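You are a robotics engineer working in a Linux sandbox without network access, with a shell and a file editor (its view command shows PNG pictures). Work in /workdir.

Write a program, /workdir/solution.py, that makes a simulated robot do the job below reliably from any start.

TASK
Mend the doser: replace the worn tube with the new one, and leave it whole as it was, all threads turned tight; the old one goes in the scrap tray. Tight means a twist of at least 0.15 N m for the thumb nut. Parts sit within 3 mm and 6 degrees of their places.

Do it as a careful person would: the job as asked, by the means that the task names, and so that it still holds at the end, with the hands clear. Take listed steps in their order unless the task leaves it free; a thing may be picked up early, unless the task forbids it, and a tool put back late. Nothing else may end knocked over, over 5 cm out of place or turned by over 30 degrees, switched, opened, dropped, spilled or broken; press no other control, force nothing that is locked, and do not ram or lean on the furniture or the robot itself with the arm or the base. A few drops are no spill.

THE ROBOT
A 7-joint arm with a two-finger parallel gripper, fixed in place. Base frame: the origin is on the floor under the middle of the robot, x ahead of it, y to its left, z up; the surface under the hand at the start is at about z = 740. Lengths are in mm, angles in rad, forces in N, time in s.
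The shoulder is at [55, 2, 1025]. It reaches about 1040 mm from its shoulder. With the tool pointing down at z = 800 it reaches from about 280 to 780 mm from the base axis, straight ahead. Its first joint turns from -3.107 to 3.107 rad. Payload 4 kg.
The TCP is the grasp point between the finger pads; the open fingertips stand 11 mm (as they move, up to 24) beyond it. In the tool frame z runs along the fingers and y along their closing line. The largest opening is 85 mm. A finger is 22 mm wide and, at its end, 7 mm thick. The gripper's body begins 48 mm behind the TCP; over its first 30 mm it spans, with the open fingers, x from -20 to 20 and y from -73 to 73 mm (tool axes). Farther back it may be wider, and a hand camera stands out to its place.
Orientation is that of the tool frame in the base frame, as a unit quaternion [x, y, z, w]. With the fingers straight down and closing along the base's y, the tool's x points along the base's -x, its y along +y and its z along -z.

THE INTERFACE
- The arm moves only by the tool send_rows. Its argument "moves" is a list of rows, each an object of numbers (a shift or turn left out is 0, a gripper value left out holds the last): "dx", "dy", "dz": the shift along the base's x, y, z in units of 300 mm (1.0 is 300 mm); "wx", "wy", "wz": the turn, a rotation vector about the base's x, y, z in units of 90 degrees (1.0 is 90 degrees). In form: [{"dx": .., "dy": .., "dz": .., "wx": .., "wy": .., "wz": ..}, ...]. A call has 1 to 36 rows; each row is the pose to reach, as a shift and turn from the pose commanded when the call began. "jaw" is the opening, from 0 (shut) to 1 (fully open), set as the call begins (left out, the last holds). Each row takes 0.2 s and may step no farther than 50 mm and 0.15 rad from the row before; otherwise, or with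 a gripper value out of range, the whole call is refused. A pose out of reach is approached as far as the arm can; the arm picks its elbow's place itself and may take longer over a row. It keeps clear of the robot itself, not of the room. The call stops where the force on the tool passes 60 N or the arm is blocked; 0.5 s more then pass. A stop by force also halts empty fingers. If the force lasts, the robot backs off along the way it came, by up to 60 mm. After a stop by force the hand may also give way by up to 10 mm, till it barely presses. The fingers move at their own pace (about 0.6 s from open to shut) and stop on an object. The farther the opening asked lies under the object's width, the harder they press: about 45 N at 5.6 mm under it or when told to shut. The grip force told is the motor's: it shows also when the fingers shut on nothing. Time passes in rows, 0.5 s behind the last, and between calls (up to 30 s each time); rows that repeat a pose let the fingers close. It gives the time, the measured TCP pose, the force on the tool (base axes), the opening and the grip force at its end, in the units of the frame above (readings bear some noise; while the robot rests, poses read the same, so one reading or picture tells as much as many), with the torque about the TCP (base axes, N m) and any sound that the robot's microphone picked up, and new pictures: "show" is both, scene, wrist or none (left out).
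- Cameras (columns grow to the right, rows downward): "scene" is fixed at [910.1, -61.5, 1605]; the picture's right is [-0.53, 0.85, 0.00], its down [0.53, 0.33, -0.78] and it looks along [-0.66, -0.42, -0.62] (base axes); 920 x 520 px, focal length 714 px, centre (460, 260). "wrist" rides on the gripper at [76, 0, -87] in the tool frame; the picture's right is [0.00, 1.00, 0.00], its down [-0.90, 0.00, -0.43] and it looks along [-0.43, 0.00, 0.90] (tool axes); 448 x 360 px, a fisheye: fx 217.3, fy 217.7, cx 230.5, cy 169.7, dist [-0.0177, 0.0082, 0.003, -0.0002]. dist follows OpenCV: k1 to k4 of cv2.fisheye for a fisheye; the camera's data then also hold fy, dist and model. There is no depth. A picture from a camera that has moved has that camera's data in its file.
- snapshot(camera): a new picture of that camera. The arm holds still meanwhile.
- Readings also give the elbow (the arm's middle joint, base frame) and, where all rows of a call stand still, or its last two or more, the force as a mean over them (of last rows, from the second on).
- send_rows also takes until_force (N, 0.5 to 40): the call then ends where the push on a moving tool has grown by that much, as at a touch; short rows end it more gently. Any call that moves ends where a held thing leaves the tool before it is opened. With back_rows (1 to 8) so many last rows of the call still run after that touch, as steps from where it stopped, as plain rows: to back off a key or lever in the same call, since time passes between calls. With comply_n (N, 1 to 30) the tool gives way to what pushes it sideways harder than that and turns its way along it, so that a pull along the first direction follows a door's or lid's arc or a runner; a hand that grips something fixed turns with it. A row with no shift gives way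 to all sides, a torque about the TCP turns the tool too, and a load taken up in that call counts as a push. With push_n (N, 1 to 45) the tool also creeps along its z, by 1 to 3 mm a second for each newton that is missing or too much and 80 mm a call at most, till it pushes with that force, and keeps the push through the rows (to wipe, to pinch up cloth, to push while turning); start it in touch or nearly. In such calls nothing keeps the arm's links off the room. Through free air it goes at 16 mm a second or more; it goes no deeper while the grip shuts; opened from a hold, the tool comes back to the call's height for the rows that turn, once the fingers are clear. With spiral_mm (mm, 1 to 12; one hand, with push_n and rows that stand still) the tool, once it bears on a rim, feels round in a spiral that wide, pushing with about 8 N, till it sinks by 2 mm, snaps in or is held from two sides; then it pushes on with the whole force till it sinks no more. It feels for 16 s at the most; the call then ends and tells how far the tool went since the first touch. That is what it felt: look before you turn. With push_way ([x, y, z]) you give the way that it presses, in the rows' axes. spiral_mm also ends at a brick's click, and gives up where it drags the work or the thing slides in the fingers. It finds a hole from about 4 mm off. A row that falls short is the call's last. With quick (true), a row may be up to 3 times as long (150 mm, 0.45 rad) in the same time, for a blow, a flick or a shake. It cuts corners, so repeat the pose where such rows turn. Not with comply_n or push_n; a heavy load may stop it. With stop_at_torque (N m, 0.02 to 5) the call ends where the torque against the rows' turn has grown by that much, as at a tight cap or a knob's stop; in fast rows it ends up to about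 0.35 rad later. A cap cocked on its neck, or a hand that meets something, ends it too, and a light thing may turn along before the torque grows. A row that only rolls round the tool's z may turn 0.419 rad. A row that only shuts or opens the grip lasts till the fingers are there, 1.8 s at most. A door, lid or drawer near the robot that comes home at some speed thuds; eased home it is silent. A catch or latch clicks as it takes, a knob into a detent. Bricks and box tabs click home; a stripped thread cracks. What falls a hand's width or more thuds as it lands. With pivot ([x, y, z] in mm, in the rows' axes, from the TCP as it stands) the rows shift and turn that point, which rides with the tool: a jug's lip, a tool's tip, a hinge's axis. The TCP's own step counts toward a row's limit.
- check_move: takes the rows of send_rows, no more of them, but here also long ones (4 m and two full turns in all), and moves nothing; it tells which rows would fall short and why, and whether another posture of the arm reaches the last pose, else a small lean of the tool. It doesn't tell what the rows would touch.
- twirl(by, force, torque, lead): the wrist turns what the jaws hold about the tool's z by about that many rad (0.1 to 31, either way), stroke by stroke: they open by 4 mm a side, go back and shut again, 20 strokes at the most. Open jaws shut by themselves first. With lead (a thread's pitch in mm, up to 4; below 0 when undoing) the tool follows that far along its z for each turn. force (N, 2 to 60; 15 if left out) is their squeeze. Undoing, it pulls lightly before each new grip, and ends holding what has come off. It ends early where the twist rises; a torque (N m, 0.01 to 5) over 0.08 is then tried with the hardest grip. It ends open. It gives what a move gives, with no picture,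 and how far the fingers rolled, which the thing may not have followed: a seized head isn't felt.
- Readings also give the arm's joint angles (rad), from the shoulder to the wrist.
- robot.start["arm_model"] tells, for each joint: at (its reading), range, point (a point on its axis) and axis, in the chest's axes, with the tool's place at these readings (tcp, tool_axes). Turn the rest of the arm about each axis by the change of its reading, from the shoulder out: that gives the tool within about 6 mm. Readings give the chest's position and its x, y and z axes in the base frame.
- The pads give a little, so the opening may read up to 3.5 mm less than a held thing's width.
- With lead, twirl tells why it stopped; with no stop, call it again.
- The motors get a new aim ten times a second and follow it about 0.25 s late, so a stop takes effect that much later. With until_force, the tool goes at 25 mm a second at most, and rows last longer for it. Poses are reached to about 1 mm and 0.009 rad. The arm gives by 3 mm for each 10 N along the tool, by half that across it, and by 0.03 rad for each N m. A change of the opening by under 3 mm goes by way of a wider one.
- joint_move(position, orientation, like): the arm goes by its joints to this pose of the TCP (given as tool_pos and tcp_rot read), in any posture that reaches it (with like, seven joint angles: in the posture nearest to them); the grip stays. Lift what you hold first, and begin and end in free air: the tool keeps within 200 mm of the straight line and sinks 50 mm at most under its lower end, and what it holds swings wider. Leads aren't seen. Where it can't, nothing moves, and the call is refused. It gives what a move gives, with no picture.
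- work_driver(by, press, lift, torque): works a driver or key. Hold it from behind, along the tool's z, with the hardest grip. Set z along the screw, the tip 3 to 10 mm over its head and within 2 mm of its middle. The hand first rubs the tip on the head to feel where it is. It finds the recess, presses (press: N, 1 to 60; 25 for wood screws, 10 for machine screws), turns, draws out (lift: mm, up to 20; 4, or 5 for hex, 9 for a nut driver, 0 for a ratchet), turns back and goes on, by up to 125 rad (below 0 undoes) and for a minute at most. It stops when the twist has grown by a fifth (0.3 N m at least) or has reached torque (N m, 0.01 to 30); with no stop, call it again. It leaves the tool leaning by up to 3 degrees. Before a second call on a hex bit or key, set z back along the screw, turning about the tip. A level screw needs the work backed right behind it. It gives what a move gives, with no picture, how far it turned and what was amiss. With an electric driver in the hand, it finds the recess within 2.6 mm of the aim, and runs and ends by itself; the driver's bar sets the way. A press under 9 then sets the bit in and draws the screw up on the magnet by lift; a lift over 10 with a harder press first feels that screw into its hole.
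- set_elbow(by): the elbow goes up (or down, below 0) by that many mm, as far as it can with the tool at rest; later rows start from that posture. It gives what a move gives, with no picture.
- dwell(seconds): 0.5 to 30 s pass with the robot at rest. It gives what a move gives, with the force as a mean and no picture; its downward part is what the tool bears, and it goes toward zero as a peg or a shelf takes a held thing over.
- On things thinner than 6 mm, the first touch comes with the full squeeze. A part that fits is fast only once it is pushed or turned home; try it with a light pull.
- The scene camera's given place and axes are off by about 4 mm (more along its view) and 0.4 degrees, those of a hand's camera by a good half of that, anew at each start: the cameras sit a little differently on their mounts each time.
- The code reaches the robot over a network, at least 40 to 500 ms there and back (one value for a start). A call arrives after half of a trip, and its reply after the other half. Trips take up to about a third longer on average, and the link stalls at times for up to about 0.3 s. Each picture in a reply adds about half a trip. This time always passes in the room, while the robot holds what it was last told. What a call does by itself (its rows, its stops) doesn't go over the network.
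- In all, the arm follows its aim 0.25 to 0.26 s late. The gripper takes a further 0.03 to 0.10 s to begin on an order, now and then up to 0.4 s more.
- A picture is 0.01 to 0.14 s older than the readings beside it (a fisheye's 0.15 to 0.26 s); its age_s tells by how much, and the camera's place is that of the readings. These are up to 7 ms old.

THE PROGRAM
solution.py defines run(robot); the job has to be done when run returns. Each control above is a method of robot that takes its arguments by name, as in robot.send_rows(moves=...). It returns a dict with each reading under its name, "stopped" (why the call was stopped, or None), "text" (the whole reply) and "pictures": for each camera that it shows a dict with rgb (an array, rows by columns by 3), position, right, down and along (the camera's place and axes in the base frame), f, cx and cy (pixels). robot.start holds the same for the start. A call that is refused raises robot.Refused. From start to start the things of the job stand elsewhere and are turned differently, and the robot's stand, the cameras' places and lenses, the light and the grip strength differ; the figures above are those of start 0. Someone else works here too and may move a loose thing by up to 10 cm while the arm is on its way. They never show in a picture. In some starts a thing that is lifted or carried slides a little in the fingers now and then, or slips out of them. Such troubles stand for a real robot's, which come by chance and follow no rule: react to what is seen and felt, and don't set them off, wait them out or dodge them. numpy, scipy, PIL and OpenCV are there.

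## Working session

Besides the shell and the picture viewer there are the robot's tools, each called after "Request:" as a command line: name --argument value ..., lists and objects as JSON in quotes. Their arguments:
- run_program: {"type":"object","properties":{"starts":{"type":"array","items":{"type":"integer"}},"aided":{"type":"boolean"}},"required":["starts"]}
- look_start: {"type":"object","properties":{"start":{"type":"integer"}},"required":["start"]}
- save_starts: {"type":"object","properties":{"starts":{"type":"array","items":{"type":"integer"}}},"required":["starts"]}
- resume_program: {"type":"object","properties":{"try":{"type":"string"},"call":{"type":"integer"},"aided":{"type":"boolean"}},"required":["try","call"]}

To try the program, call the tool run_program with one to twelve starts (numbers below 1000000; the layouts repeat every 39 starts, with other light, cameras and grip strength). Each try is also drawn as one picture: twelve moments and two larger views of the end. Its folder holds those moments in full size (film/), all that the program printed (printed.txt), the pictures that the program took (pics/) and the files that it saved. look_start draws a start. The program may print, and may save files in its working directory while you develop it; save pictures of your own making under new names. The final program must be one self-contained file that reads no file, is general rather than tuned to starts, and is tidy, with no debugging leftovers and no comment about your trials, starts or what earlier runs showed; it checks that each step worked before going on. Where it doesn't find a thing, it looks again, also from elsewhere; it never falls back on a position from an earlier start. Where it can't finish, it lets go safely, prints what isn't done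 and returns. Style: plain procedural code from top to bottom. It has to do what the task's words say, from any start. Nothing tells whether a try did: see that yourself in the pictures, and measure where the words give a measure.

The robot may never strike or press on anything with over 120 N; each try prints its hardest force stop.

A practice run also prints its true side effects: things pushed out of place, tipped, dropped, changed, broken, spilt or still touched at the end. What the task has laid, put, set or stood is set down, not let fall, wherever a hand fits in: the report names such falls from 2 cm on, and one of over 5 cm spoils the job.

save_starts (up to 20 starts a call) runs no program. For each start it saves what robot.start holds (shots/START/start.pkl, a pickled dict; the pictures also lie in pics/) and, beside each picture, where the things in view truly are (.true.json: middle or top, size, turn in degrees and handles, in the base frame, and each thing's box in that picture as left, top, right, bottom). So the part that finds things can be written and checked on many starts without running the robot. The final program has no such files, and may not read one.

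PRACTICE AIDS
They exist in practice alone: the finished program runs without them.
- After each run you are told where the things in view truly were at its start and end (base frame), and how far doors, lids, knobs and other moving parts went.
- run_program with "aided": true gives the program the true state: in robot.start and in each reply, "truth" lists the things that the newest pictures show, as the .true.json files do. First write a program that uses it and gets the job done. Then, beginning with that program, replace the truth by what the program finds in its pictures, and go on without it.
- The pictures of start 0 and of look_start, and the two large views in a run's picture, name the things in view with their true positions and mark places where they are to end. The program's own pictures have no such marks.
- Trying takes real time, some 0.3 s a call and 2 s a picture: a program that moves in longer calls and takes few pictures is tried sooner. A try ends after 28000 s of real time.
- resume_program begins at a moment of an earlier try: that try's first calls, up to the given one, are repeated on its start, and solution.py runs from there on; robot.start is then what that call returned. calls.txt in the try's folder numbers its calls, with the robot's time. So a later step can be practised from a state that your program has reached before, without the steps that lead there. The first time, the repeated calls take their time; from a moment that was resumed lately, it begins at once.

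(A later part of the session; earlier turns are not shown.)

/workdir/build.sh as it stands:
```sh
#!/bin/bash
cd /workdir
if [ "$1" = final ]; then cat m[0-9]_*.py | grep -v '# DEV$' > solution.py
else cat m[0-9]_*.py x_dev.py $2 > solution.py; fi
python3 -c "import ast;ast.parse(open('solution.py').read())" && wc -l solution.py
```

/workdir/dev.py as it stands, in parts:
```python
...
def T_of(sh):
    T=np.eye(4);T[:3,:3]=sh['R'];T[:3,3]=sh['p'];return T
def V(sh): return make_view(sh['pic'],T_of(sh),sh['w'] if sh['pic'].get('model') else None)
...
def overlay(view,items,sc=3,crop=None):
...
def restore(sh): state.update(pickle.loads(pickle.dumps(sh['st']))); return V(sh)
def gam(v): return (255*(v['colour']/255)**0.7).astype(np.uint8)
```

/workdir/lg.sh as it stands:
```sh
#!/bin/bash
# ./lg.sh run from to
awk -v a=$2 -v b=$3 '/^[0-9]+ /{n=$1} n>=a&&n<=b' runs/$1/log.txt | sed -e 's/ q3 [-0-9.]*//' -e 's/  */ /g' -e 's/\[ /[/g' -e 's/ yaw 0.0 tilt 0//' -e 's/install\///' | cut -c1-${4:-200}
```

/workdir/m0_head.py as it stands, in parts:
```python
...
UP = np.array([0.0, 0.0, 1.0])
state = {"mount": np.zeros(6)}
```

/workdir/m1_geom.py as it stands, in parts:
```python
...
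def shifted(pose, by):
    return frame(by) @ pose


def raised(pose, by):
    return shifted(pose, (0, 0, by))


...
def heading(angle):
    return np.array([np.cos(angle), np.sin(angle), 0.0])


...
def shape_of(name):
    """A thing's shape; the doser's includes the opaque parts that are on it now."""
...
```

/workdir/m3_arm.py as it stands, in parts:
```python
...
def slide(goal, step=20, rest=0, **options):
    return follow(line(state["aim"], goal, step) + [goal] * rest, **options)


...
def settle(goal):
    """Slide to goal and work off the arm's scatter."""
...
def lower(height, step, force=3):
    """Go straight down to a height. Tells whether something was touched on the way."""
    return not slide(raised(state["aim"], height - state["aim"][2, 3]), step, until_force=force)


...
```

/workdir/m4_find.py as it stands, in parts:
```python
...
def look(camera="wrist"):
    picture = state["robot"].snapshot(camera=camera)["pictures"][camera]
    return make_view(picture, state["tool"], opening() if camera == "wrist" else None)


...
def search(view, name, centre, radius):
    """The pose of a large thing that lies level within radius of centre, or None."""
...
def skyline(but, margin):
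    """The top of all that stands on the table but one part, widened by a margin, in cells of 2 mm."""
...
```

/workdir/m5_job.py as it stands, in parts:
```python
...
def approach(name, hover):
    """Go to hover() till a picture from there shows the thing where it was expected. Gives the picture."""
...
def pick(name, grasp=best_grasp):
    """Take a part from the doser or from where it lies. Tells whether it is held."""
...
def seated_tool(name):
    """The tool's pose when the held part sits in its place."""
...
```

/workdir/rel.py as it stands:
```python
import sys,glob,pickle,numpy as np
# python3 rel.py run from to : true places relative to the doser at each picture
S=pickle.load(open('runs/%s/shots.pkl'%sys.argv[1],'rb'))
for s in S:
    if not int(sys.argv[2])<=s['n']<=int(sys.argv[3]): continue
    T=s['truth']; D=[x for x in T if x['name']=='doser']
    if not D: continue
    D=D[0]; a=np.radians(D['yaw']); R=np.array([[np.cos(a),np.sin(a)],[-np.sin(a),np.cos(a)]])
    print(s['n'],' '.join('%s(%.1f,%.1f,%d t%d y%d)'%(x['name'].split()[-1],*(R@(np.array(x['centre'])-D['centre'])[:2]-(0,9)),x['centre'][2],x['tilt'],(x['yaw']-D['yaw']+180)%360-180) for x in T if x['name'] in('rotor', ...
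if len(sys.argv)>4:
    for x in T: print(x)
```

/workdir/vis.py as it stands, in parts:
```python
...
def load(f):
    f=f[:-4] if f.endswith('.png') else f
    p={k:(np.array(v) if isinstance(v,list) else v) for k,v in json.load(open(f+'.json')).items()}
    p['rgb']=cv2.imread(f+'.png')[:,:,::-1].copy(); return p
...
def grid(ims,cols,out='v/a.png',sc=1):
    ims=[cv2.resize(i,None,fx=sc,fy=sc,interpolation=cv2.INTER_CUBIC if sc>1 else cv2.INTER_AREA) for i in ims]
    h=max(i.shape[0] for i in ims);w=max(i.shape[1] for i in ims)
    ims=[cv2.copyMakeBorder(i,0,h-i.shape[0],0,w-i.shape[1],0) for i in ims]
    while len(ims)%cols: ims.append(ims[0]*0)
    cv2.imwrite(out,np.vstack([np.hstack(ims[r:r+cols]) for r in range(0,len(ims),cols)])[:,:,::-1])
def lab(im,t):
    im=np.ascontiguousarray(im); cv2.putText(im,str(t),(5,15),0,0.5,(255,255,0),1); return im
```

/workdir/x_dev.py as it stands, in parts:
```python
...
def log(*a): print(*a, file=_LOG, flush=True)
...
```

View /workdir/v/a.png

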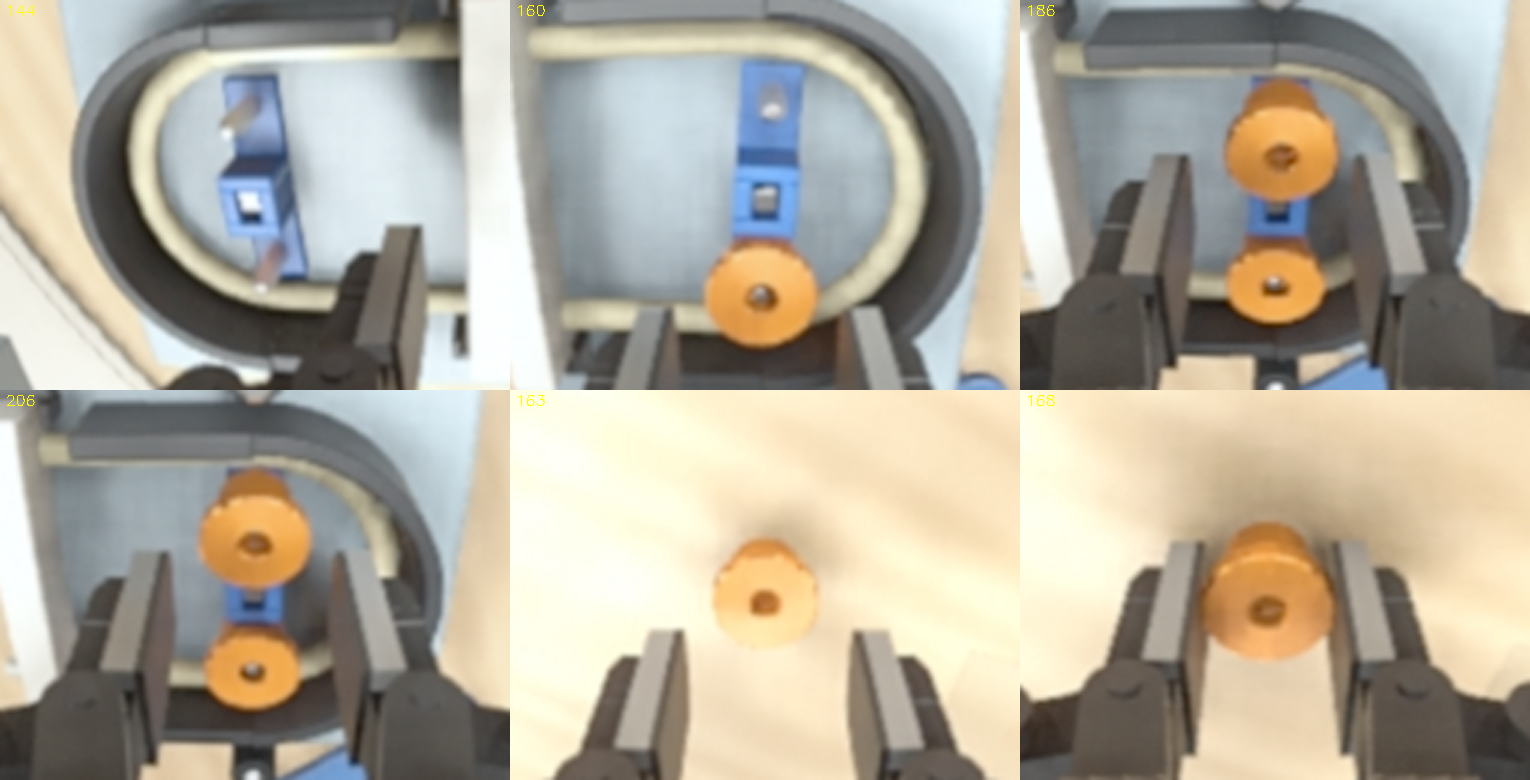

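```bash
cd /workdir && ./lg.sh 016_start270 120 152 170 | grep -v settle; echo; ./lg.sh 016_start245 118 135 170 | grep -v settle
```

```text
120 scrap/set_down/lower t613 [568.9, -305.8, 775.7] F [0 1 0] w 12.2 q7 1.2 
121 scrap/set_down/let_go/set_jaw t614 [569.7, -305.7, 775.8] F [0 0 -1] w 28.0 q7 1.2 
122 scrap/set_down/let_go t615 [570.2, -305.9, 805.6] F [0 0 0] w 28.0 q7 1.2 
123 scrap/set_down/look wrist
 fit worn tube 0.81 [570.8 -306.6 741.6] d [1. 1.1 -2.4] [0.7 0.6 0.2] err [0. -0.6 -1.4] yaw 0.3 tilt 0
== STEP 6 new tube install after call 123
124 pick/reach_for/set_jaw t616 [569.8, -305.7, 805.1] F [0 0 0] w 28.0 q7 1.2 
125 pick/reach_for/approach/travel t621 [259.8, -626.6, 843.1] F [-1 0 0] w 28.0 q7 0.1 
126 pick/reach_for/approach/look wrist
 fit new tube 1.00 [256. -633.3 744.4] d [-3.6 -5.1 4.4] [0. -0. -0.2] err [-0.4 -0.8 1. ] yaw 0.2 tilt 0
127 pick/reach_for t625 [255.7, -633.3, 793.5] F [0 0 0] w 28.0 q7 0.1 
129 pick/reach_for/lower t629 [257.2, -633.2, 772.6] F [0 0 0] w 28.0 q7 0.1 
130 pick/set_jaw t630 [257.0, -634.1, 774.1] F [-1 -2 1] w 12.0 q7 0.1 
131 pick/look wrist
 fit new tube 0.70 [256.7 -633.4 744.4] d [-0.1 -0.4 -0.1] [0.1 -0.4 0.3] err [-0.8 -0.7 1. ] yaw 0.5 tilt 0
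132 pick t632 [255.7, -634.9, 801.9] F [0 0 0] w 12.0 q7 0.1 
133 insert/approach/travel t637 [473.2, -470.7, 858.0] F [-1 0 0] w 12.0 q7 -1.8 
134 insert/approach/look wrist
 fit doser 0.60 [478.5 -527. 740. ] d [0.3 0.3 0. ] [0. 0. 0.4] err [-0.5 -1. 0. ] yaw 1.1 tilt 0
 fit new tube 0.71 [474.2 -470.4 829.3] d [0.1 -0. 1. ] [-0.6 -1.1 1.1] err [0.4 0.9 1.3] yaw 1.2 tilt 0
137 insert/lower t644 [469.5, -469.0, 825.4] F [1 0 -1] w 12.0 q7 -1.8 stopped in row 23: force 
138 insert/lower t647 [469.7, -469.2, 821.3] F [2 0 1] w 12.0 q7 -1.8 stopped in row 10: force 
139 insert/lower t649 [470.0, -469.1, 821.0] F [-2 3 7] w 12.0 q7 -1.8 
INSERT new tube 0 2.3
140 insert t651 [468.2, -470.0, 847.0] F [-1 0 0] w 12.0 q7 -1.8 
144 insert/lower t656 [472.6, -468.8, 841.7] F [0 1 1] w 12.0 q7 -1.8 stopped in row 8: force 
145 insert/lower t660 [471.2, -468.8, 827.7] F [0 0 1] w 12.0 q7 -1.8 stopped in row 20: force 
146 insert/lower t663 [470.8, -468.8, 824.5] F [0 -1 1] w 12.0 q7 -1.8 stopped in row 12: force 
INSERT new tube 1 5.8
147 insert t665 [471.8, -468.4, 847.2] F [0 0 -1] w 12.0 q7 -1.8 
151 insert/lower t670 [470.4, -470.0, 840.5] F [1 1 0] w 12.0 q7 -1.8 stopped in row 7: force 
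152 insert/lower t674 [471.1, -469.9, 825.4] F [-2 3 2] w 12.0 q7 -1.8 stopped in row 20: force 

118 scrap/set_down/let_go t615 [702.6, 181.0, 805.6] F [0 -1 -1] w 27.7 q7 1.2 
119 scrap/set_down/look wrist
 fit worn tube 0.83 [701.9 178.9 742.7] d [-0.1 -0.7 -1.3] [0.5 -0.5 0.4] err [0.2 -1. -0.5] yaw 0.4 tilt 0
== STEP 6 new tube install after call 119
120 pick/reach_for/set_jaw t616 [702.4, 180.0, 805.5] F [0 0 -1] w 27.7 q7 1.2 
121 pick/reach_for/approach/travel t622 [660.0, -271.1, 878.4] F [0 1 0] w 27.7 q7 0.0 
122 pick/reach_for/approach/look wrist
 fit new tube 0.52 [660. -275.2 742.5] d [-0.2 -4.3 2.5] [-1.5 -1.2 0.2] err [-6. 4.3 -2. ] yaw 0.7 tilt 0
 fit new tube 0.91 [666.2 -279. 742.5] d [1.9 0.8 2.5] [1. -0.7 -1.2] err [0.3 0.9 -0.3] yaw 0.8 tilt 0
123 pick/reach_for t629 [666.5, -278.3, 793.8] F [1 0 0] w 27.7 q7 0.0 
126 pick/reach_for/lower t634 [666.6, -278.7, 771.8] F [1 -1 0] w 27.7 q7 0.0 
127 pick/set_jaw t634 [666.7, -278.7, 772.0] F [0 0 0] w 12.0 q7 0.0 
128 pick/look wrist
 fit new tube 0.78 [665.7 -279.4 742.7] d [-0.5 -0.4 0.2] [0.3 0.1 0.8] err [0.4 0.3 -0. ] yaw 0.7 tilt 0
129 pick t637 [666.6, -279.6, 800.8] F [0 0 -1] w 12.0 q7 0.0 
spot new tube [483. -373.] spare 27
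130 park/set_down/travel t641 [509.1, -392.1, 878.1] F [0 -1 -1] w 12.0 q7 -1.3 
131 park/set_down/look wrist
 fit new tube 0.60 [509.5 -391.9 849.1] d [0.7 -0.4 0.4] [0. 0.5 0.2] err [0.4 -1.1 -0.1] yaw 0.6 tilt 1
132 park/set_down t646 [508.3, -391.9, 781.0] F [0 0 -1] w 12.0 q7 -1.2 
133 park/set_down/lower t650 [508.8, -391.9, 768.4] F [0 -1 0] w 12.0 q7 -1.2 stopped in row 16: force 
134 park/set_down/let_go/set_jaw t651 [508.9, -391.9, 768.5] F [0 0 0] w 27.6 q7 -1.2 
135 park/set_down/let_go t652 [508.7, -391.8, 799.3] F [0 -1 0] w 27.6 q7 -1.2 
```

```bash
cd /workdir && grep -n -B7 -A24 -m1 TRUTH runs/016_start245/log.txt | cut -d- -f2- | sed 's/  */ /g' | grep -v 'travel\|TRUTH' | cut -c1-200;  ./lg.sh 016_start259 58 88 170 | grep -v 'settle\|travel\|TRUTH'
```

```text
 fit cover 0.79 [657.8 -66.8 814.3] d [0.6 0.1 0.3] [ 0. 0. -0.] err [-0.2 -0.8 0.3] yaw 0.5 tilt 0
== STEP 10 first nut install after call 209
210 pick/reach_for/set_jaw t774 [657.6, -66.4, 876.6] F [1 0 0] w 40.3 q3 -0.3 q7 1.1 
212 pick/reach_for/approach/look wrist
 fit first nut 0.12 [ 523.2 -196.9 740. ] d [-1.1 1.5 0. ] [0. 0. 0.1] COLOUR [-0.01 -0.01 0.08] err [68.2 1.1 0. ] yaw 0.0 tilt 0
213 pick/reach_for/approach/find_again/look wrist
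108.0, 749.0], -120.0, 0), ('thumb nut', [434.0, -199.0, 749.0], -134.0, 0)]
214 pick/reach_for/approach/find_again/look scene
215 pick/reach_for/approach/find_again/find_again/set_jaw t780 [524.3, -198.4, 803.0] F [1 0 0] w 85.3 q3 0.1 q7 0.1 
217 pick/reach_for/approach/find_again/find_again/survey/look wrist
219 pick/reach_for/approach/find_again/find_again/survey/look wrist
221 pick/reach_for/approach/find_again/find_again/survey/look wrist
222 pick/reach_for/approach/find_again/find_again/look scene
patches [(np.float64(0.66), np.float64(432.0), np.float64(-199.0), np.float64(740.0)), (np.float64(0.54), np.float64(96.0), np.float64(-283.0), np.float64(740.0)), (np.float64(0.51), np.float64(153.0)
224 pick/reach_for/approach/find_again/find_again/find_round/side_views/look wrist
226 pick/reach_for/approach/find_again/find_again/find_round/side_views/look wrist
 STANCE 0.98 [ 434. -199. 740.] tilt 2 err [ 0.2 -0.2 0.2] yaw 0.0 tilt 0
227 pick/reach_for/approach/set_jaw t806 [450.2, -208.0, 870.1] F [0 0 0] w 40.7 q3 0.1 q7 0.1 
229 pick/reach_for/approach/look wrist
 fit first nut 0.92 [ 434.4 -199.1 740.2] d [0.1 0.3 0. ] [ 0. -0. 2.] err [0.3 0.1 0.2] yaw 0.0 tilt 0
230 pick/reach_for/settle t809 [434.0, -199.0, 788.6] F [0 0 0] w 40.7 q3 0.1 q7 0.1 
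231 pick/reach_for/lower t812 [433.9, -198.9, 767.9] F [0 0 0] w 40.7 q3 0.1 q7 0.1 
232 pick/set_jaw t813 [433.8, -198.6, 767.7] F [ 0 -1 -1] w 24.2 q3 0.1 q7 0.1 
233 pick/look wrist
59 park/set_down/look wrist
 fit second nut 0.88 [19.1 -676.1 851.3] d [-0.6 0.3 1. ] [0. 0. 0.] err [-0.9 -1.2 2.3] yaw 0.0 tilt 1
60 park/set_down t546 [18.5, -675.2, 808.0] F [1 0 1] w 0.0 q7 -0.0 stopped in row 16: the held thing left the tool; the commanded pose is now the measured one 
61 park/set_down/lost/find_again/look wrist
62 park/set_down/lost/find_again/look scene
63 park/set_down/lost/find_again/find_again/set_jaw t548 [18.0, -675.0, 807.1] F [-1 0 0] w 85.1 q7 -0.0 
65 park/set_down/lost/find_again/find_again/survey/look wrist
67 park/set_down/lost/find_again/find_again/survey/look wrist
69 park/set_down/lost/find_again/find_again/survey/look wrist
70 park/set_down/lost/find_again/find_again/look scene
patches [(np.float64(0.54), np.float64(-107.0), np.float64(-173.0), np.float64(740.0)), (np.float64(0.53), np.float64(709.0), np.float64(-347.0), np.float64(740.0)), (np.
72 park/set_down/lost/find_again/find_again/find_round/side_views/look wrist
74 park/set_down/lost/find_again/find_again/find_round/side_views/look wrist
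 STANCE 0.25 [-108. -177. 745.] tilt 84 err [-126.5 507.1 -3.5]
76 park/set_down/lost/find_again/find_again/find_round/side_views/look wrist
78 park/set_down/lost/find_again/find_again/find_round/side_views/look wrist
 STANCE 0.17 [710. -349. 746.] tilt 86 err [568.5 321.2 -2.2]
80 park/set_down/lost/find_again/find_again/find_round/side_views/look wrist
82 park/set_down/lost/find_again/find_again/find_round/side_views/look wrist
 STANCE 0.99 [18. -674. 740.] tilt 1 err [-0.2 0.5 -0.4]
83 pick/reach_for/set_jaw t598 [-0.4, -668.5, 870.1] F [0 1 1] w 39.5 q7 -1.8 
85 pick/reach_for/approach/look wrist
 fit second nut 0.97 [17.3 -674.3 739.6] d [-0.4 0.2 0. ] [-0. 0. 1.4] err [-0.6 0.6 -0.4]
```

```bash
cd /workdir
python3 rel.py 016_start270 130 260 | cut -c1-120; cat > t.py <<'EOF'
from dev import *
s=S('016_start259')
state.update(pickle.load(open('runs/016_start259/state_259.pkl','rb'))[1])
tops=skyline('first nut',2)
im=cv2.applyColorMap(np.clip((tops-740)*2.2,0,255).astype(np.uint8),cv2.COLORMAP_JET)[:,:,::-1].copy()
for n,p in state['poses'].items():
    c=((p[:2,3]-state['grid'][0,0])/2).astype(int); cv2.circle(im,tuple(map(int,c)),4,(255,255,255),1)
ims=[im[::-1]]+[gam(V(sh)) for n,sh in s.items() if n<16 and 'survey' in sh['who']]
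grid(ims,2)
EOF
python3 t.py
```

```text
131 
134 tube(-1.7,-15.9,838 t0 y0) rotor(-0.2,-0.9,800 t0 y-1)
156 tube(-0.6,-15.0,839 t5 y-1) rotor(-0.2,-0.9,800 t0 y-1)
179 tube(2.3,-16.3,839 t7 y-1) rotor(-0.1,0.1,800 t0 y-1)
204 tube(1.2,-17.2,841 t8 y-2) rotor(-0.1,0.1,800 t0 y-1)
224 tube(-74.9,-387.2,863 t6 y72)
229 
232 
237 
240 tube(-0.1,-19.0,840 t1 y0) rotor(-0.1,0.1,800 t0 y-1)
248 tube(0.1,-18.1,800 t0 y0) rotor(-0.1,0.1,800 t0 y-1)
251 tube(0.1,-18.1,800 t0 y0) rotor(-0.1,0.1,800 t0 y-1)
256 tube(0.1,-18.1,800 t0 y0)
259 tube(0.1,-18.1,800 t0 y0) rotor(-0.1,0.1,800 t0 y-1) roller(20.8,-2.1,834 t0 y0)
```

View /workdir/v/a.png

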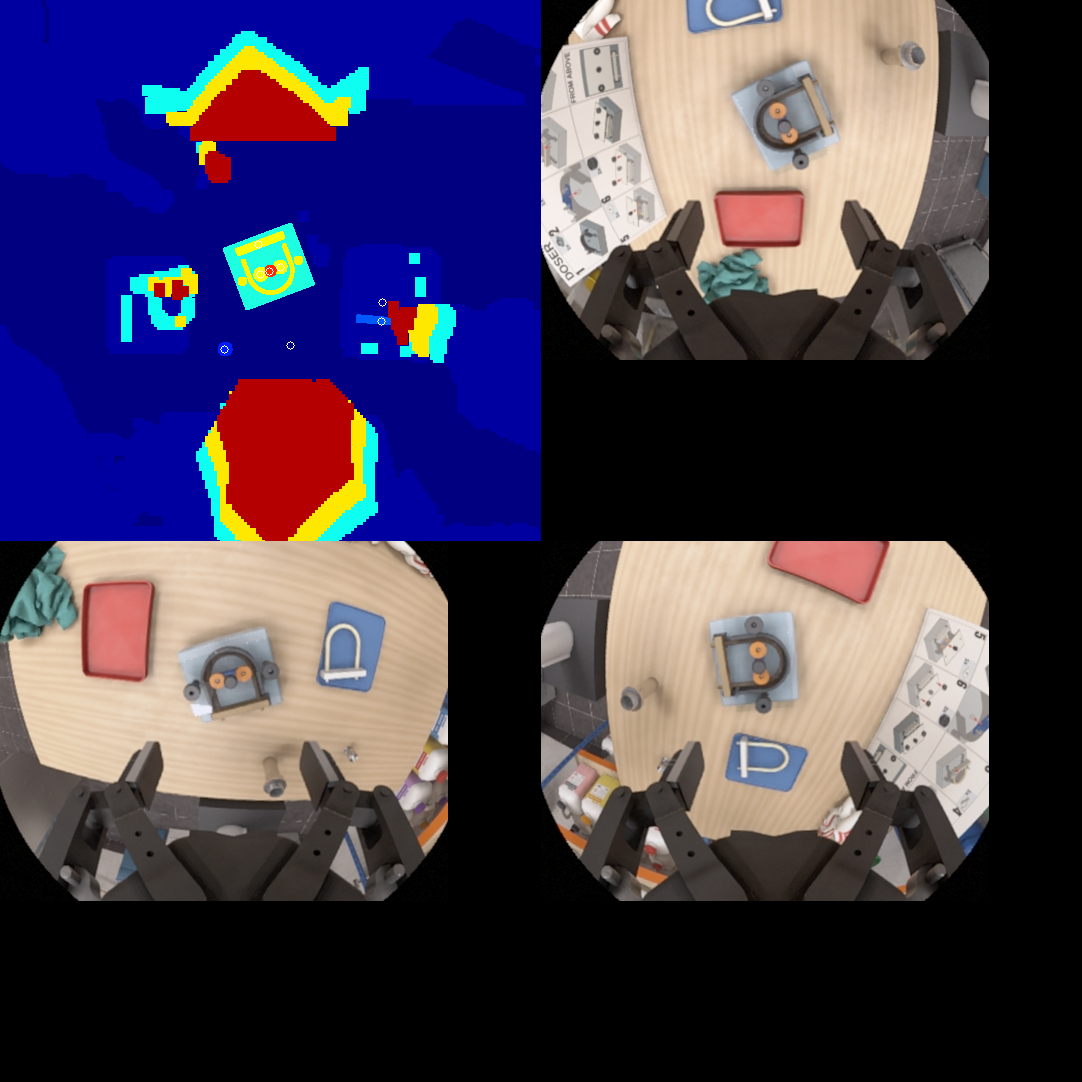

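```bash
cd /workdir && sed -n '/^def insert/,/^def tighten/p' bak/m5_job.py; ./lg.sh 016_start270 156 206 170 | grep 'fit'; cat > ins.py <<'EOF'
import sys,re,glob,pickle,numpy as np
# for each insertion attempt: true offset of the part from its seat (doser axes) at the last stop, and the height reached
for d in sorted(glob.glob('runs/%s_*'%sys.argv[1])):
    S={s['n']:s for s in pickle.load(open(d+'/shots.pkl','rb'))}; out=[]; ref=None
    for l in open(d+'/log.txt'):
        m=re.match(r'(\d+) (\S+)',l)
        if m and m.group(2).endswith('approach/look') and 'pick' not in l: ref=S[int(m.group(1))]
        if m and 'insert/' in l and '[' in l: p=np.array(eval(re.search(r'\[[^\]]*\]',l).group(0)))
        if l.startswith('INSERT') and sys.argv[2] in l:
            T=ref['truth']; D=[x for x in T if x['name']=='rotor'][0]; a=np.radians(D['yaw'] if 'roller' in l else [x for x in T if x['name']=='doser'][0]['yaw']); R=np.array([[np.cos(a),np.sin(a)],[-np.sin(a),np.cos(a)]])
            x=max([x for x in T if sys.argv[2] in x['name']],key=lambda x:x['centre'][2]); o=R@(x['centre']+p-ref['p']-D['centre'])[:2]
            o=o+(0,17.5) if 'tube' in l else (o*np.sign(o[0])-((21 if 'roller' in l else 60),0))
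            out.append('%s(%.1f,%.1f)%s'%('| ' if l.split()[-2]=='0' else '',*o,l.split()[-1]))
    print(d[-3:],' '.join(out))
EOF
for k in roller tube nut; do echo $k; python3 ins.py '01[56]' $k; done
```

```text
def insert(name):
    """Lower the held part into its place, feeling round for the way in. Tells whether it got there."""
    goal, depth = reachable(seated_tool(name), slack=4), THINGS[name]["depth"]
    home = goal[2, 3] + (THREAD if name in NUTS else 0)
    for attempt in range(12):
        aside = heading(2.4 * attempt) * 0.7 * np.sqrt(attempt)
        settle(shifted(goal, aside + UP * (depth + 4)))
        for force in (3, 6):
            if state["tool"][2, 3] > home + 1.5:
                lower(home - 3, step=1, force=force)
        log("INSERT", name, attempt, round(state["tool"][2, 3] - home, 1))  # DEV
        if not holds(name):
            return False
        if state["tool"][2, 3] < home + 2:
            return True
        slide(raised(state["aim"], goal[2, 3] + depth + 4 - state["aim"][2, 3]), step=5)
    return False


def tighten():
 fit doser 0.61 [478.2 -527.3 740. ] d [-0.3 -0.3 0. ] [0. 0. -0.2] err [-0.8 -1.3 0. ] yaw 1.0 tilt 0
 fit new tube 0.68 [473.9 -470.8 829.2] d [0.1 0.1 -0. ] [0.1 1.9 0.4] err [-0.1 1.4 0.9] yaw 1.3 tilt 5
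 fit doser 0.63 [478.6 -527.1 740. ] d [0.4 0.3 0. ] [0. 0. 0.] err [-0.4 -0.1 0. ] yaw 1.0 tilt 0
 fit new tube 0.58 [470.9 -470.4 826.8] d [0.1 -0. -0.5] [-0.1 -1.7 -0.1] err [0.4 0.8 -1.7] yaw 1.1 tilt 7
 fit doser 0.67 [478.1 -526.7 740. ] d [-0.5 0.4 0. ] [0. 0. 0.] err [-0.9 0.3 0. ] yaw 1.0 tilt 0
 fit new tube 0.54 [472.2 -468.8 828.1] d [0.1 0.1 -0.6] [0.6 -0.1 -0.2] err [0.2 1.4 -2.1] yaw 1.6 tilt 8
roller
199 | (-1.0,0.1)-0.5 | (0.2,0.5)1.5
200 | (-1.0,-0.5)0.1 | (-1.4,-0.4)-0.2
206 
212 | (0.1,0.3)-0.7 | (-1.5,0.5)-0.1
215 | (0.3,1.1)-0.1 | (0.3,-0.0)3.3 (-0.5,-0.6)-0.3
217 | (0.2,-0.3)-0.5 | (-1.0,0.9)0.7
218 | (1.3,-0.5)-0.2 | (-0.1,-0.7)2.7 (0.7,-0.3)4.1 (-0.7,1.2)16.9 (-0.9,-1.6)-0.3
227 | (-0.2,-0.8)0.6 | (0.6,0.9)3.4 (-0.9,0.5)-0.0
234 | (-0.7,-0.9)-1.3 | (0.3,1.8)3.1 (-1.4,0.8)1.5 | (-0.1,0.6)0.4 | (2.0,-0.0)14.6 (1.5,-0.1)14.8 (2.4,-1.4)14.8 (2.6,2.0)15.7 (0.6,-0.1)1.4 | (2.6,0.0)10.9 (-0.1,0.6)-3.0
243 | (-0.1,0.5)0.8 | (-1.3,-0.3)3.6 (-1.3,0.5)3.2 (0.1,-1.6)1.0
245 | (-1.3,-0.2)0.9 | (-0.8,0.4)0.3
246 | (-1.3,1.3)2.5 (-1.3,-0.2)2.4 (-1.1,2.4)2.5 (-1.7,-2.2)19.4 (1.1,-3.0)2.4 (-0.8,-0.3)19.5 (-0.8,-1.1)2.0 | (2.3,1.3)18.8 (0.5,1.8)18.9 (1.0,0.3)5.8 (2.3,0.3)18.6 (-2.2,-0.4)1.1
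259 | (0.8,-0.1)3.4 (0.8,-0.8)2.7 (0.9,1.2)2.9 (-0.3,-1.0)-1.3 | (1.0,0.2)-0.4
267 | (0.6,-1.9)16.9 (0.7,-2.7)16.9 (0.9,-0.9)-0.4 | (0.7,0.6)1.5
270 | (3.1,0.5)18.2 (2.9,0.6)18.3 (1.2,1.3)4.8 (-1.8,-2.0)1.4 | (-0.9,-1.1)1.1
271 | (1.1,1.5)1.1 | (-0.6,-1.5)0.5
tube
199 | (-0.9,1.6)7.5 (-1.0,1.0)-1.0
200 | (0.4,0.4)-0.8
206 
212 | (-0.3,0.5)7.6 (1.4,0.4)7.9 (-0.4,0.1)-1.1
215 | (-1.3,0.7)7.3 (-0.1,0.6)0.2
217 | (-0.4,0.3)8.5 (0.9,0.4)1.2
218 | (1.3,0.3)0.6
227 | (-2.2,0.6)21.3 (-0.5,0.1)-0.8
234 | (0.3,0.2)-0.4
243 | (0.6,0.5)-0.5
245 | (0.9,-0.4)8.2 (0.3,0.1)-0.5
246 | (-0.4,1.4)7.7 (0.5,1.4)1.1
259 | (-1.6,0.3)-1.3
267 | (1.4,0.0)-0.8
270 | (1.4,0.7)2.3 (0.6,0.4)5.8 (0.6,1.4)5.5 (-0.0,2.1)16.8 (0.8,1.9)5.1 (-1.6,2.5)18.3 (1.4,0.2)4.2 (2.0,0.6)4.5 (-0.7,-0.5)16.6 (2.0,0.5)2.4 (0.8,1.5)3.2 (1.1,0.2)2.6 | (0.5,-0.7)0.5
271 | (1.4,-0.3)-2.2
nut
199 | (0.7,-0.6)-0.3 | (0.1,-1.0)-0.1
200 | (-0.1,-1.0)-0.5 | (0.4,-0.3)-0.3
206 
212 | (-0.1,-0.8)-0.1 | (1.5,-0.2)3.3 (0.3,0.7)1.2
215 | (0.0,-0.0)-0.9 | (0.4,-0.1)-0.2
217 | (0.6,-0.8)0.2 | (0.7,-0.0)0.1
218 | (0.1,0.2)-0.2 | (0.0,-0.1)0.2
227 | (-0.4,-0.8)2.0 | (0.0,-0.0)-0.3
234 | (0.2,-1.0)-1.2 | (-0.6,0.6)-1.8
243 | (-0.1,-1.5)-0.4 | (-0.2,-1.1)0.6
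245 | (0.1,-0.9)0.5 | (0.2,-0.4)1.1
246 | (-0.3,0.4)-2.5 | (0.0,0.7)0.4
259 
267 | (0.1,-0.4)0.5 | (1.7,1.0)-1.2
270 | (-0.5,-1.0)0.5 | (-2.5,-1.5)5.1 (-0.4,0.3)1.1
271 | (1.1,1.4)5.0 (2.1,-0.7)5.2 (1.2,3.0)5.1 (0.1,-0.9)0.8 | (0.5,0.4)1.3
```

```bash
cd /workdir; cat > ins2.py <<'EOF'
import sys,re,glob
for d in sorted(glob.glob('runs/%s_*'%sys.argv[1])):
    cur='';out=[];on=False
    for l in open(d+'/log.txt'):
        if l.startswith('== STEP'): on='install' in l and sys.argv[2] in l; out=[]
        elif not on: continue
        elif l[0].isdigit(): cur=l.split()[1]
        elif l.startswith('     fit'):
            a=re.findall(r'\[([^\]]*)\]',l); f=lambda s:','.join('%.1f'%float(x) for x in s.split())
            out.append('%s e(%s)'%('D' if 'doser' in l else 'see' if 'reach_for' in cur else 'shut' if 'pick' in cur else 'held',f(a[-1])))
        elif l.startswith('INSERT'): print(d[-3:],' '.join(out),'->',l.split()[-1]); on=False
EOF
python3 ins2.py 016 roller; python3 ins2.py 016 nut; ./lg.sh 016_start270 258 270 150
```

```text
234 see e(-0.1,0.8,0.5) shut e(-0.1,1.4,-0.5) D e(-0.4,0.5,0.0) held e(-0.7,0.5,-0.5) -> -1.3
234 see e(-0.3,1.3,0.5) shut e(0.2,0.5,-0.5) D e(-0.3,1.5,0.0) held e(-0.7,0.3,-0.4) -> 3.1
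243 see e(0.5,0.1,0.5) shut e(0.4,-0.8,-0.4) D e(0.0,-0.9,-0.0) held e(0.6,-0.6,1.1) -> 0.8
243 see e(0.8,-1.1,0.5) shut e(0.8,-0.1,-0.4) D e(1.1,-0.7,-0.0) held e(0.7,-0.9,1.1) -> 3.6
245 see e(0.7,-0.4,0.5) shut e(0.5,0.4,-0.4) D e(-0.3,0.3,0.0) held e(0.9,0.1,1.1) -> 0.9
245 see e(0.3,0.1,0.5) shut e(0.5,0.3,-0.4) D e(0.2,-0.8,0.0) held e(0.6,-0.0,0.4) -> 0.3
246 see e(0.8,-0.8,0.5) shut e(1.2,-0.5,-0.4) D e(1.3,-1.2,-0.0) held e(-0.8,-0.9,2.7) -> 2.5
246 see e(1.0,-0.9,0.5) shut e(0.9,-0.1,-0.4) D e(1.5,-0.8,-0.0) held e(-0.2,-1.0,2.1) -> 18.8
259 see e(-0.5,0.8,0.5) shut e(-0.2,-0.4,-0.5) D e(-0.4,0.2,0.0) held e(0.2,0.7,-0.4) -> 3.4
259 see e(-0.3,0.1,0.5) shut e(-0.7,0.1,-0.4) D e(0.2,0.4,0.0) held e(-0.0,0.2,-0.4) -> -0.4
267 see e(-0.5,0.4,0.5) shut e(-0.7,-0.2,-0.5) D e(-1.5,0.9,0.0) held e(-0.9,-0.4,-0.4) -> 16.9
267 see e(-0.9,0.1,0.5) shut e(-0.8,0.2,-0.5) D e(-0.6,0.6,0.0) held e(0.1,-0.4,1.8) -> 1.5
270 see e(-0.2,-0.9,0.5) shut e(0.9,-1.2,-0.4) D e(-0.8,-1.0,0.0) held e(1.5,-0.3,1.4) -> 18.2
270 see e(0.6,-1.0,0.5) shut e(1.0,-0.5,-0.4) D e(-0.8,-1.1,0.0) held e(0.7,0.3,1.3) -> 1.1
271 see e(-0.4,-0.6,0.5) shut e(-1.1,-0.7,-0.4) D e(-1.3,0.1,0.0) held e(0.1,-0.9,1.5) -> 1.1
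271 see e(0.1,-0.5,0.5) shut e(-0.2,-0.1,-0.4) D e(-0.1,-0.7,0.0) held e(0.5,-1.2,0.6) -> 0.5
234 see e(-0.2,1.0,0.0) shut e(0.1,1.2,0.0) D e(-0.2,1.0,-0.0) held e(-0.7,0.5,-1.1) -> -1.2
234 see e(-0.3,1.1,0.0) shut e(0.1,0.9,-1.0) D e(-1.1,0.6,-0.0) held e(-1.1,-0.2,-1.2) -> -1.8
243 see e(1.0,-0.8,0.0) shut e(0.1,-0.1,0.0) D e(0.3,-0.0,-0.0) held e(0.8,0.2,-0.3) -> -0.4
243 see e(0.4,-0.1,0.0) shut e(0.6,0.1,0.1) D e(0.4,-0.7,-0.0) held e(0.3,0.6,0.1) -> 0.6
245 see e(68.2,1.1,0.0) see e(0.3,0.1,0.2) shut e(0.1,0.3,0.2) D e(0.2,-1.9,0.0) held e(0.6,0.4,0.1) -> 0.5
245 see e(0.6,-0.6,0.0) shut e(0.9,-0.5,0.1) D e(0.8,-0.0,0.0) held e(0.5,0.0,1.4) -> 1.1
246 see e(1.1,-0.0,0.0) shut e(1.0,-0.5,-0.0) D e(1.1,-0.1,-0.0) held e(-0.5,0.2,-2.6) -> -2.5
246 see e(0.4,-0.4,0.0) shut e(0.7,0.0,0.0) D e(0.4,-0.1,-0.0) held e(1.0,-0.3,0.4) -> 0.4
267 see e(-0.4,0.3,0.0) shut e(-1.1,0.2,-0.0) D e(-0.6,0.6,0.0) held e(0.3,-0.3,-0.1) -> 0.5
267 see e(-1.2,-0.1,0.0) shut e(-1.2,-0.0,0.0) D e(-0.3,1.2,0.0) held e(-1.5,-0.1,-0.7) -> -1.2
270 see e(-0.2,-1.0,0.0) shut e(0.4,-1.1,-0.9) D e(1.0,-0.6,0.0) held e(0.6,-0.2,1.1) -> 0.5
270 see e(-0.0,-1.0,0.0) shut e(0.7,-0.6,0.0) D e(-0.0,-0.4,0.0) held e(1.2,0.1,1.2) -> 5.1
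271 see e(-0.6,-0.8,0.0) shut e(-0.2,-0.6,0.1) D e(-0.8,-0.7,0.0) held e(0.3,-0.4,1.3) -> 5.0
271 see e(-0.6,-0.6,0.0) shut e(-0.5,-0.1,0.1) D e(-0.8,-0.7,0.0) held e(0.1,0.1,1.5) -> 1.3
258 insert/approach/travel t864 [459.3, -526.7, 856.9] F [-1 0 0] w 24.8 q7 1.0 
259 insert/approach/look wrist
 fit doser 0.73 [478.2 -528. 740. ] d [-0.2 -0.9 0. ] [0. 0. -0.1] err [-0.8 -1. 0. ] yaw 0.7 tilt 0
 fit first roller 0.69 [459.4 -527.3 825.9] d [0.1 -0.6 1.1] [0. 0. 0.] err [1.5 -0.3 1.4]
260 insert/settle t865 [457.6, -529.5, 845.0] F [0 0 0] w 24.8 q7 1.0 
261 insert/lower t867 [456.5, -528.7, 842.0] F [0 1 1] w 24.8 q7 1.0 stopped in row 7: force 
262 insert/lower t869 [455.9, -530.4, 842.1] F [0 0 1] w 24.8 q7 1.0 stopped in row 7: force 
263 insert/lower t872 [456.3, -529.3, 842.1] F [1 0 1] w 24.8 q7 1.0 stopped in row 11: force 
INSERT first roller 0 18.2
264 insert t873 [456.4, -529.2, 845.6] F [1 0 1] w 24.8 q7 1.0 
265 insert/settle t874 [457.4, -529.0, 846.2] F [0 1 0] w 24.8 q7 1.0 
266 insert/settle t874 [457.4, -529.1, 846.2] F [0 0 0] w 24.8 q7 1.0 
267 insert/settle t875 [456.3, -529.0, 846.2] F [0 0 0] w 24.8 q7 1.0 
268 insert/lower t877 [456.1, -528.9, 842.2] F [0 0 1] w 24.8 q7 1.0 stopped in row 7: force 
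269 insert/lower t879 [456.0, -528.4, 842.2] F [1 2 0] w 24.8 q7 1.0 stopped in row 8: force 
270 insert/lower t882 [456.5, -529.4, 842.2] F [0 1 1] w 24.8 q7 1.0 stopped in row 10: force 
INSERT first roller 1 18.3
```

```bash
cd /workdir && cat > r.py <<'EOF'
RESUME=('runs/016_start234',160)
def experiment(i):
    name='second roller'
    pick(name)
    approach("doser", lambda: raised(seated_tool(name), 32))
    goal=seated_tool(name); D=state['poses']['doser'][:3,:3]*(-1,-1,1)
    for k in range(12):
        settle(shifted(goal, heading(2.4*k)*0.7*np.sqrt(k)+UP*22))
        if not lower(goal[2,3]+7,1): break
    for dy in (0,-1.2,1.2):
        row=[]
        for dx in (0,0.7,1.4,0.7,0,-0.7,-1.4,-2.1,-1.4,-0.7):
            slide(shifted(goal,D@(dx,dy,0)+UP*6),rest=2); F=np.array(state['reading']['contact_force'])@D
            lower(goal[2,3]-3,0.7,2.5)
            row.append('(%.1f,%.1f F%.0f,%.0f)%.1f'%(*((state['tool']-goal)[:3,3]@D)[:2],*F[:2],(state['tool']-goal)[2,3]))
            slide(raised(state['aim'],goal[2,3]+6-state['aim'][2,3]))
        print(' '.join(row)); look()
EOF
./build.sh dev r.py; grep -n '"roller"' -A1 bak/m1_geom.py | head -3
```

```text
1320 solution.py
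156:    "roller": {"prisms": ROLLER, "colour": ORANGE, "spots": [(x, y, 19) for x, y in ring(8)],
157-               "width": 25, "opening": 31.5, "hold": 33, "depth": 18},
--
```

Request:
resume_program --try "runs/016_start234" --call 160 --aided true

```text
start 234: the program ran to its end; ended at 922 s after 109 calls; force stops 0; side effects: dp roller0 is still touched; picture: runs/017_start234/film.png
truly, at the start (base frame, mm): doser middle [59.0, -646.0, 784.0], turned 153.0 degrees; new tube middle [-149.0, -622.0, 754.0], turned -167.0 degrees; rotor middle [55.0, -654.0, 800.0], turned 153.0 degrees; pump cover middle [55.0, -654.0, 826.0], turned 153.0 degrees; roller middle [74.0, -663.0, 802.0], turned 153.0 degrees; roller middle [36.0, -644.0, 802.0], turned 153.0 degrees; thumb nut middle [108.0, -681.0, 827.0], turned 153.0 degrees; thumb nut middle [2.0, -626.0, 827.0], turned 153.0 degrees; worn tube middle [63.0, -638.0, 800.0], turned 153.0 degrees; scrap top [351.0, -653.0, 744.0], turned 178.0 degrees; pump barrel middle [0.0, -310.0, 791.0], turned -173.0 degrees; scrap tray middle [351.0, -653.0, 752.0], turned 178.0 degrees
truly, at the end (base frame, mm): doser middle [59.0, -645.0, 784.0], turned 153.0 degrees; new tube middle [63.0, -638.0, 800.0], turned 153.0 degrees; rotor middle [54.0, -653.0, 800.0], turned 158.0 degrees; pump cover middle [139.0, -432.0, 752.0], turned -169.0 degrees; roller middle [73.0, -661.0, 809.0], turned 152.0 degrees; roller middle [35.0, -645.0, 803.0], turned 147.0 degrees; thumb nut middle [-77.0, -443.0, 749.0], turned 58.0 degrees; thumb nut middle [-4.0, -459.0, 749.0], turned 67.0 degrees; worn tube middle [353.0, -656.0, 754.0], turned 179.0 degrees; scrap top [351.0, -653.0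, 744.0], turned 178.0 degrees; doser leaflet middle [128.0, -900.0, 873.0], turned -177.0 degrees; blue spares tray middle [-149.0, -621.0, 744.0], turned -167.0 degrees; scrap tray middle [351.0, -653.0, 752.0], turned 178.0 degrees; pump barrel middle [0.0, -310.0, 791.0], turned -173.0 degrees; glass cloth middle [-257.0, -877.0, 767.0], its own corners [[-300.0, -839.0, 741.0], [-386.0, -848.0, 746.0], [-285.0, -912.0, 741.0], [-140.0, -822.0, 751.0]], 17% lying open; pump spring middle [-200.0, -350.0, 758.0], turned -168.0 degrees
(0.5,-0.4 F-0,0)3.3 (0.2,-0.5 F-1,1)3.6 (0.9,0.1 F-0,-1)4.1 (1.1,0.3 F-1,0)4.1 (0.0,-0.4 F0,0)3.2 (-0.7,0.5 F-0,-0)0.0 (-0.8,-0.7 F0,-0)1.2 (-1.2,0.8 F2,1)-0.3 (-1.1,-0.5 F3,0)-0.2 (-1.7,-0.3 F2,1)-0.1
(-0.6,-1.4 F-0,-0)2.3 (0.9,-1.2 F-0,0)4.0 (0.9,-1.6 F-2,0)4.2 (0.6,-1.2 F-3,1)4.1 (0.7,-1.1 F0,0)3.8 (-0.3,-1.1 F-1,-0)-0.2 (-1.2,-1.1 F1,-0)0.0 (-1.4,-1.4 F3,-1)-0.1 (-1.5,-1.1 F2,1)-0.1 (-1.2,-0.6 F1,0)-0.2
(-0.3,0.6 F-0,-0)2.4 (0.6,1.3 F0,1)3.5 (0.8,0.9 F-1,0)3.7 (0.6,2.0 F-3,-1)3.6 (0.3,0.4 F1,0)3.6 (-0.6,1.9 F1,1)-0.2 (-1.1,1.0 F1,1)-0.2 (-1.4,0.8 F3,-1)-0.1 (-1.3,0.8 F3,-1)-0.2 (-1.4,1.0 F1,-0)-0.2
```

```bash
cd /workdir; cat > t.py <<'EOF'
from dev import *
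ims=[]
for run in ('016_start270','016_start246'):
    s=S(run)
    for kind in ('first roller','first nut'):
        a=[n for n,sh in s.items() if sh['st']['held']==kind and 'insert' in sh['who']][0]
        b=max(n for n,sh in s.items() if n<a and sh['who']=='pick/look')
        for n in (b,a):
            v=restore(s[n]); p=v['tool']@s[a]['st']['grip']
            ims.append(lab(overlay(v,[(shape_of(kind),p)],5,(330,330)),n))
grid(ims,4)
EOF
python3 t.py
```

```text
(no output)
```

View /workdir/v/a.png

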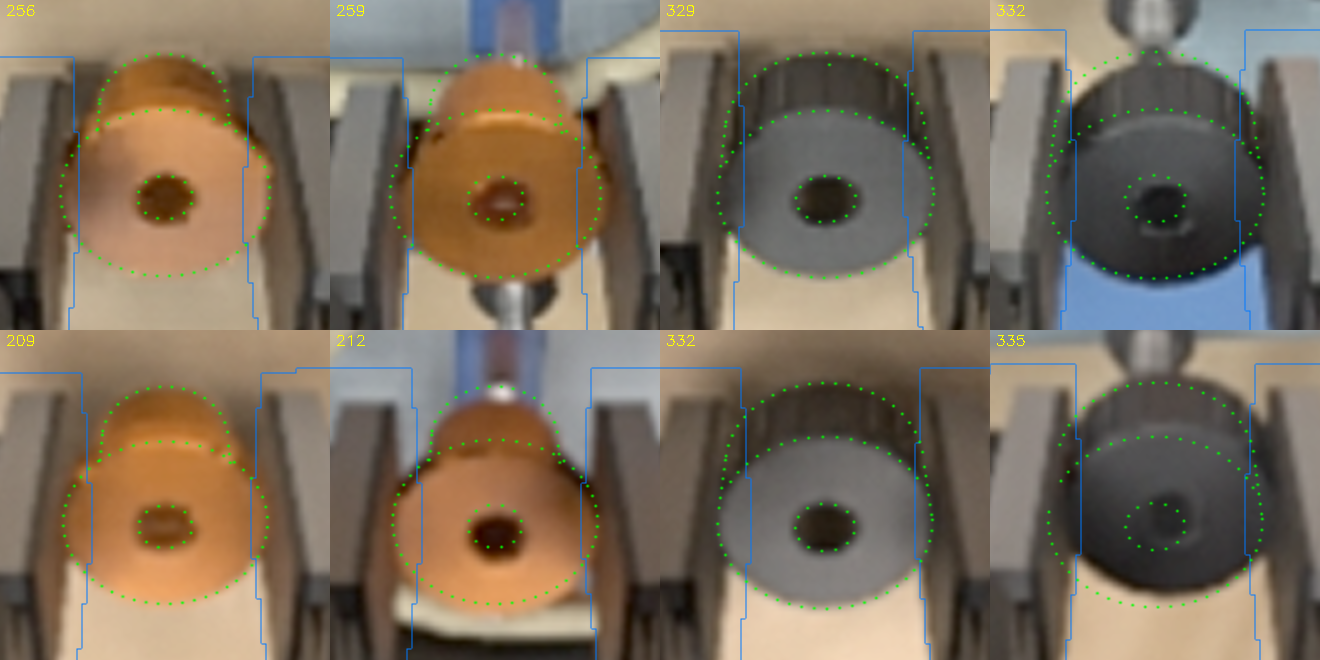

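```bash
cd /workdir && cat > t.py <<'EOF'
from dev import *
import collections
for run in ('016_start270','016_start246'):
    s=S(run); D=collections.defaultdict(list)
    for n,sh in s.items():
        if sh['pic'].get('model'):
            p=sh['pic']; G=np.eye(4); G[:3]=np.column_stack([p[k] for k in ("right","down","along","position")])
            M=np.linalg.inv(T_of(sh))@G; D['/'.join(sh['who'].split('/')[-3:])].append([*M[:3,3],*1000*Rotation.from_matrix(M[:3,:3]).as_rotvec()])
    m=np.median(np.vstack(list(D.values())),0); print(run,m.round(1),p.keys(),p['age_s'])
    for k,v in D.items(): print('  ',k,len(v),(np.mean(v,0)-m).round(1),np.std(v,0).round(1))
st=pickle.load(open('shots/0/start.pkl','rb')); p=st['pictures']['wrist']; print(p['position']-np.array(st['tool_pos']),p['right'],p['along'],st['tcp_rot'])
EOF
python3 t.py; sed -n 255,262p runs/016_start270/calls.txt | cut -c1-200
```

```text
016_start270 [  76.1    0.1  -87.6 -348.9 -349.2 1542.7] dict_keys(['position', 'right', 'down', 'along', 'f', 'cx', 'cy', 'fy', 'dist', 'model', 'age_s', 'rgb']) 0.228
   calibrate/survey/look 3 [-0.4  0.1  0.1  0.9  0.  -0.1] [0.5 0.7 0.  0.4 0.5 0.6]
   look_round/calibrate/look 3 [-0.3 -0.  -0.   0.2  0.2  0.7] [0.5 0.7 0.3 1.  1.2 0.7]
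   reach_for/approach/look 13 [ 0.1  0.   0.  -0.3  0.2  0.4] [0.3 0.6 0.2 0.9 0.6 0.5]
   pick/look 13 [ 0.   0.1  0.   0.2 -0.1 -0. ] [0.6 0.5 0.1 0.8 0.6 0.6]
   park/set_down/look 12 [ 0.4 -0.   0.  -0.7  0.3 -0.1] [0.3 0.3 0.2 0.8 0.7 0.9]
   scrap/approach/look 1 [-0.8  0.5 -0.2  0.5  0.  -2.2] [0. 0. 0. 0. 0. 0.]
   scrap/set_down/look 2 [-0.7  0.8 -0.   0.6 -1.2 -0. ] [0.2 0.  0.2 0.6 0.8 0.1]
   insert/approach/look 11 [-0.5 -0.1  0.   0.4  0.2  0.4] [0.3 0.9 0.3 0.7 1.  0.6]
   install/look 6 [ 0.  -0.2  0.1 -0.5 -0.1 -0.3] [0.5 0.8 0.3 1.  1.  0.7]
016_start246 [  75.4   -0.7  -87.6 -348.8 -349.7 1542.6] dict_keys(['position', 'right', 'down', 'along', 'f', 'cx', 'cy', 'fy', 'dist', 'model', 'age_s', 'rgb']) 0.246
   calibrate/survey/look 3 [ 0.5  0.5 -0.1  0.8  0.6  0.2] [0.7 0.7 0.1 0.6 0.6 0.2]
   look_round/calibrate/look 3 [ 0.6  0.5 -0.  -0.   1.2  0.6] [0.6 0.7 0.1 1.8 0.7 0.7]
   search_table/survey/look 3 [0.3 0.5 0.  1.  0.4 0.2] [0.6 0.6 0.1 1.2 0.6 0.3]
   reach_for/approach/look 18 [-0.  -0.  -0.1  0.  -0.   0.1] [0.7 0.2 0.2 1.1 0.9 0.8]
   pick/look 12 [ 0.3  0.2  0.  -0.1  0.3 -0.5] [0.6 0.4 0.1 1.2 1.2 0.6]
   park/set_down/look 10 [ 1.   0.1  0.1  0.6 -0.1  0.2] [0.3 0.3 0.3 0.9 1.  0.5]
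   scrap/approach/look 1 [-0.5 -0.2 -0.2 -0.4  1.9 -1.2] [0. 0. 0. 0. 0. 0.]
   scrap/set_down/look 2 [-0.7 -0.3 -0.7 -0.9 -1.  -1. ] [0.3 0.4 0.7 0.3 1.2 0.9]
   insert/approach/look 9 [ 0.1  0.3 -0.1 -0.2  0.3  0.1] [0.6 0.7 0.2 1.1 1.3 0.5]
   install/look 6 [ 0.3 -0.1  0.2 -0.6 -0.5  0.1] [0.6 0.3 0.2 1.  1.1 0.5]
[-75.    0.2  87.6] [-0.0012  1.      0.0002] [ 0.4304  0.0007 -0.9026] [0.0, 1.0, 0.0, 0.0]
255 857.9 s send_rows
256 858.0 s snapshot
257 859.9 s send_rows
258 863.6 s send_rows
259 863.7 s snapshot
260 865.0 s send_rows
261 867.2 s send_rows
262 869.1 s send_rows
```

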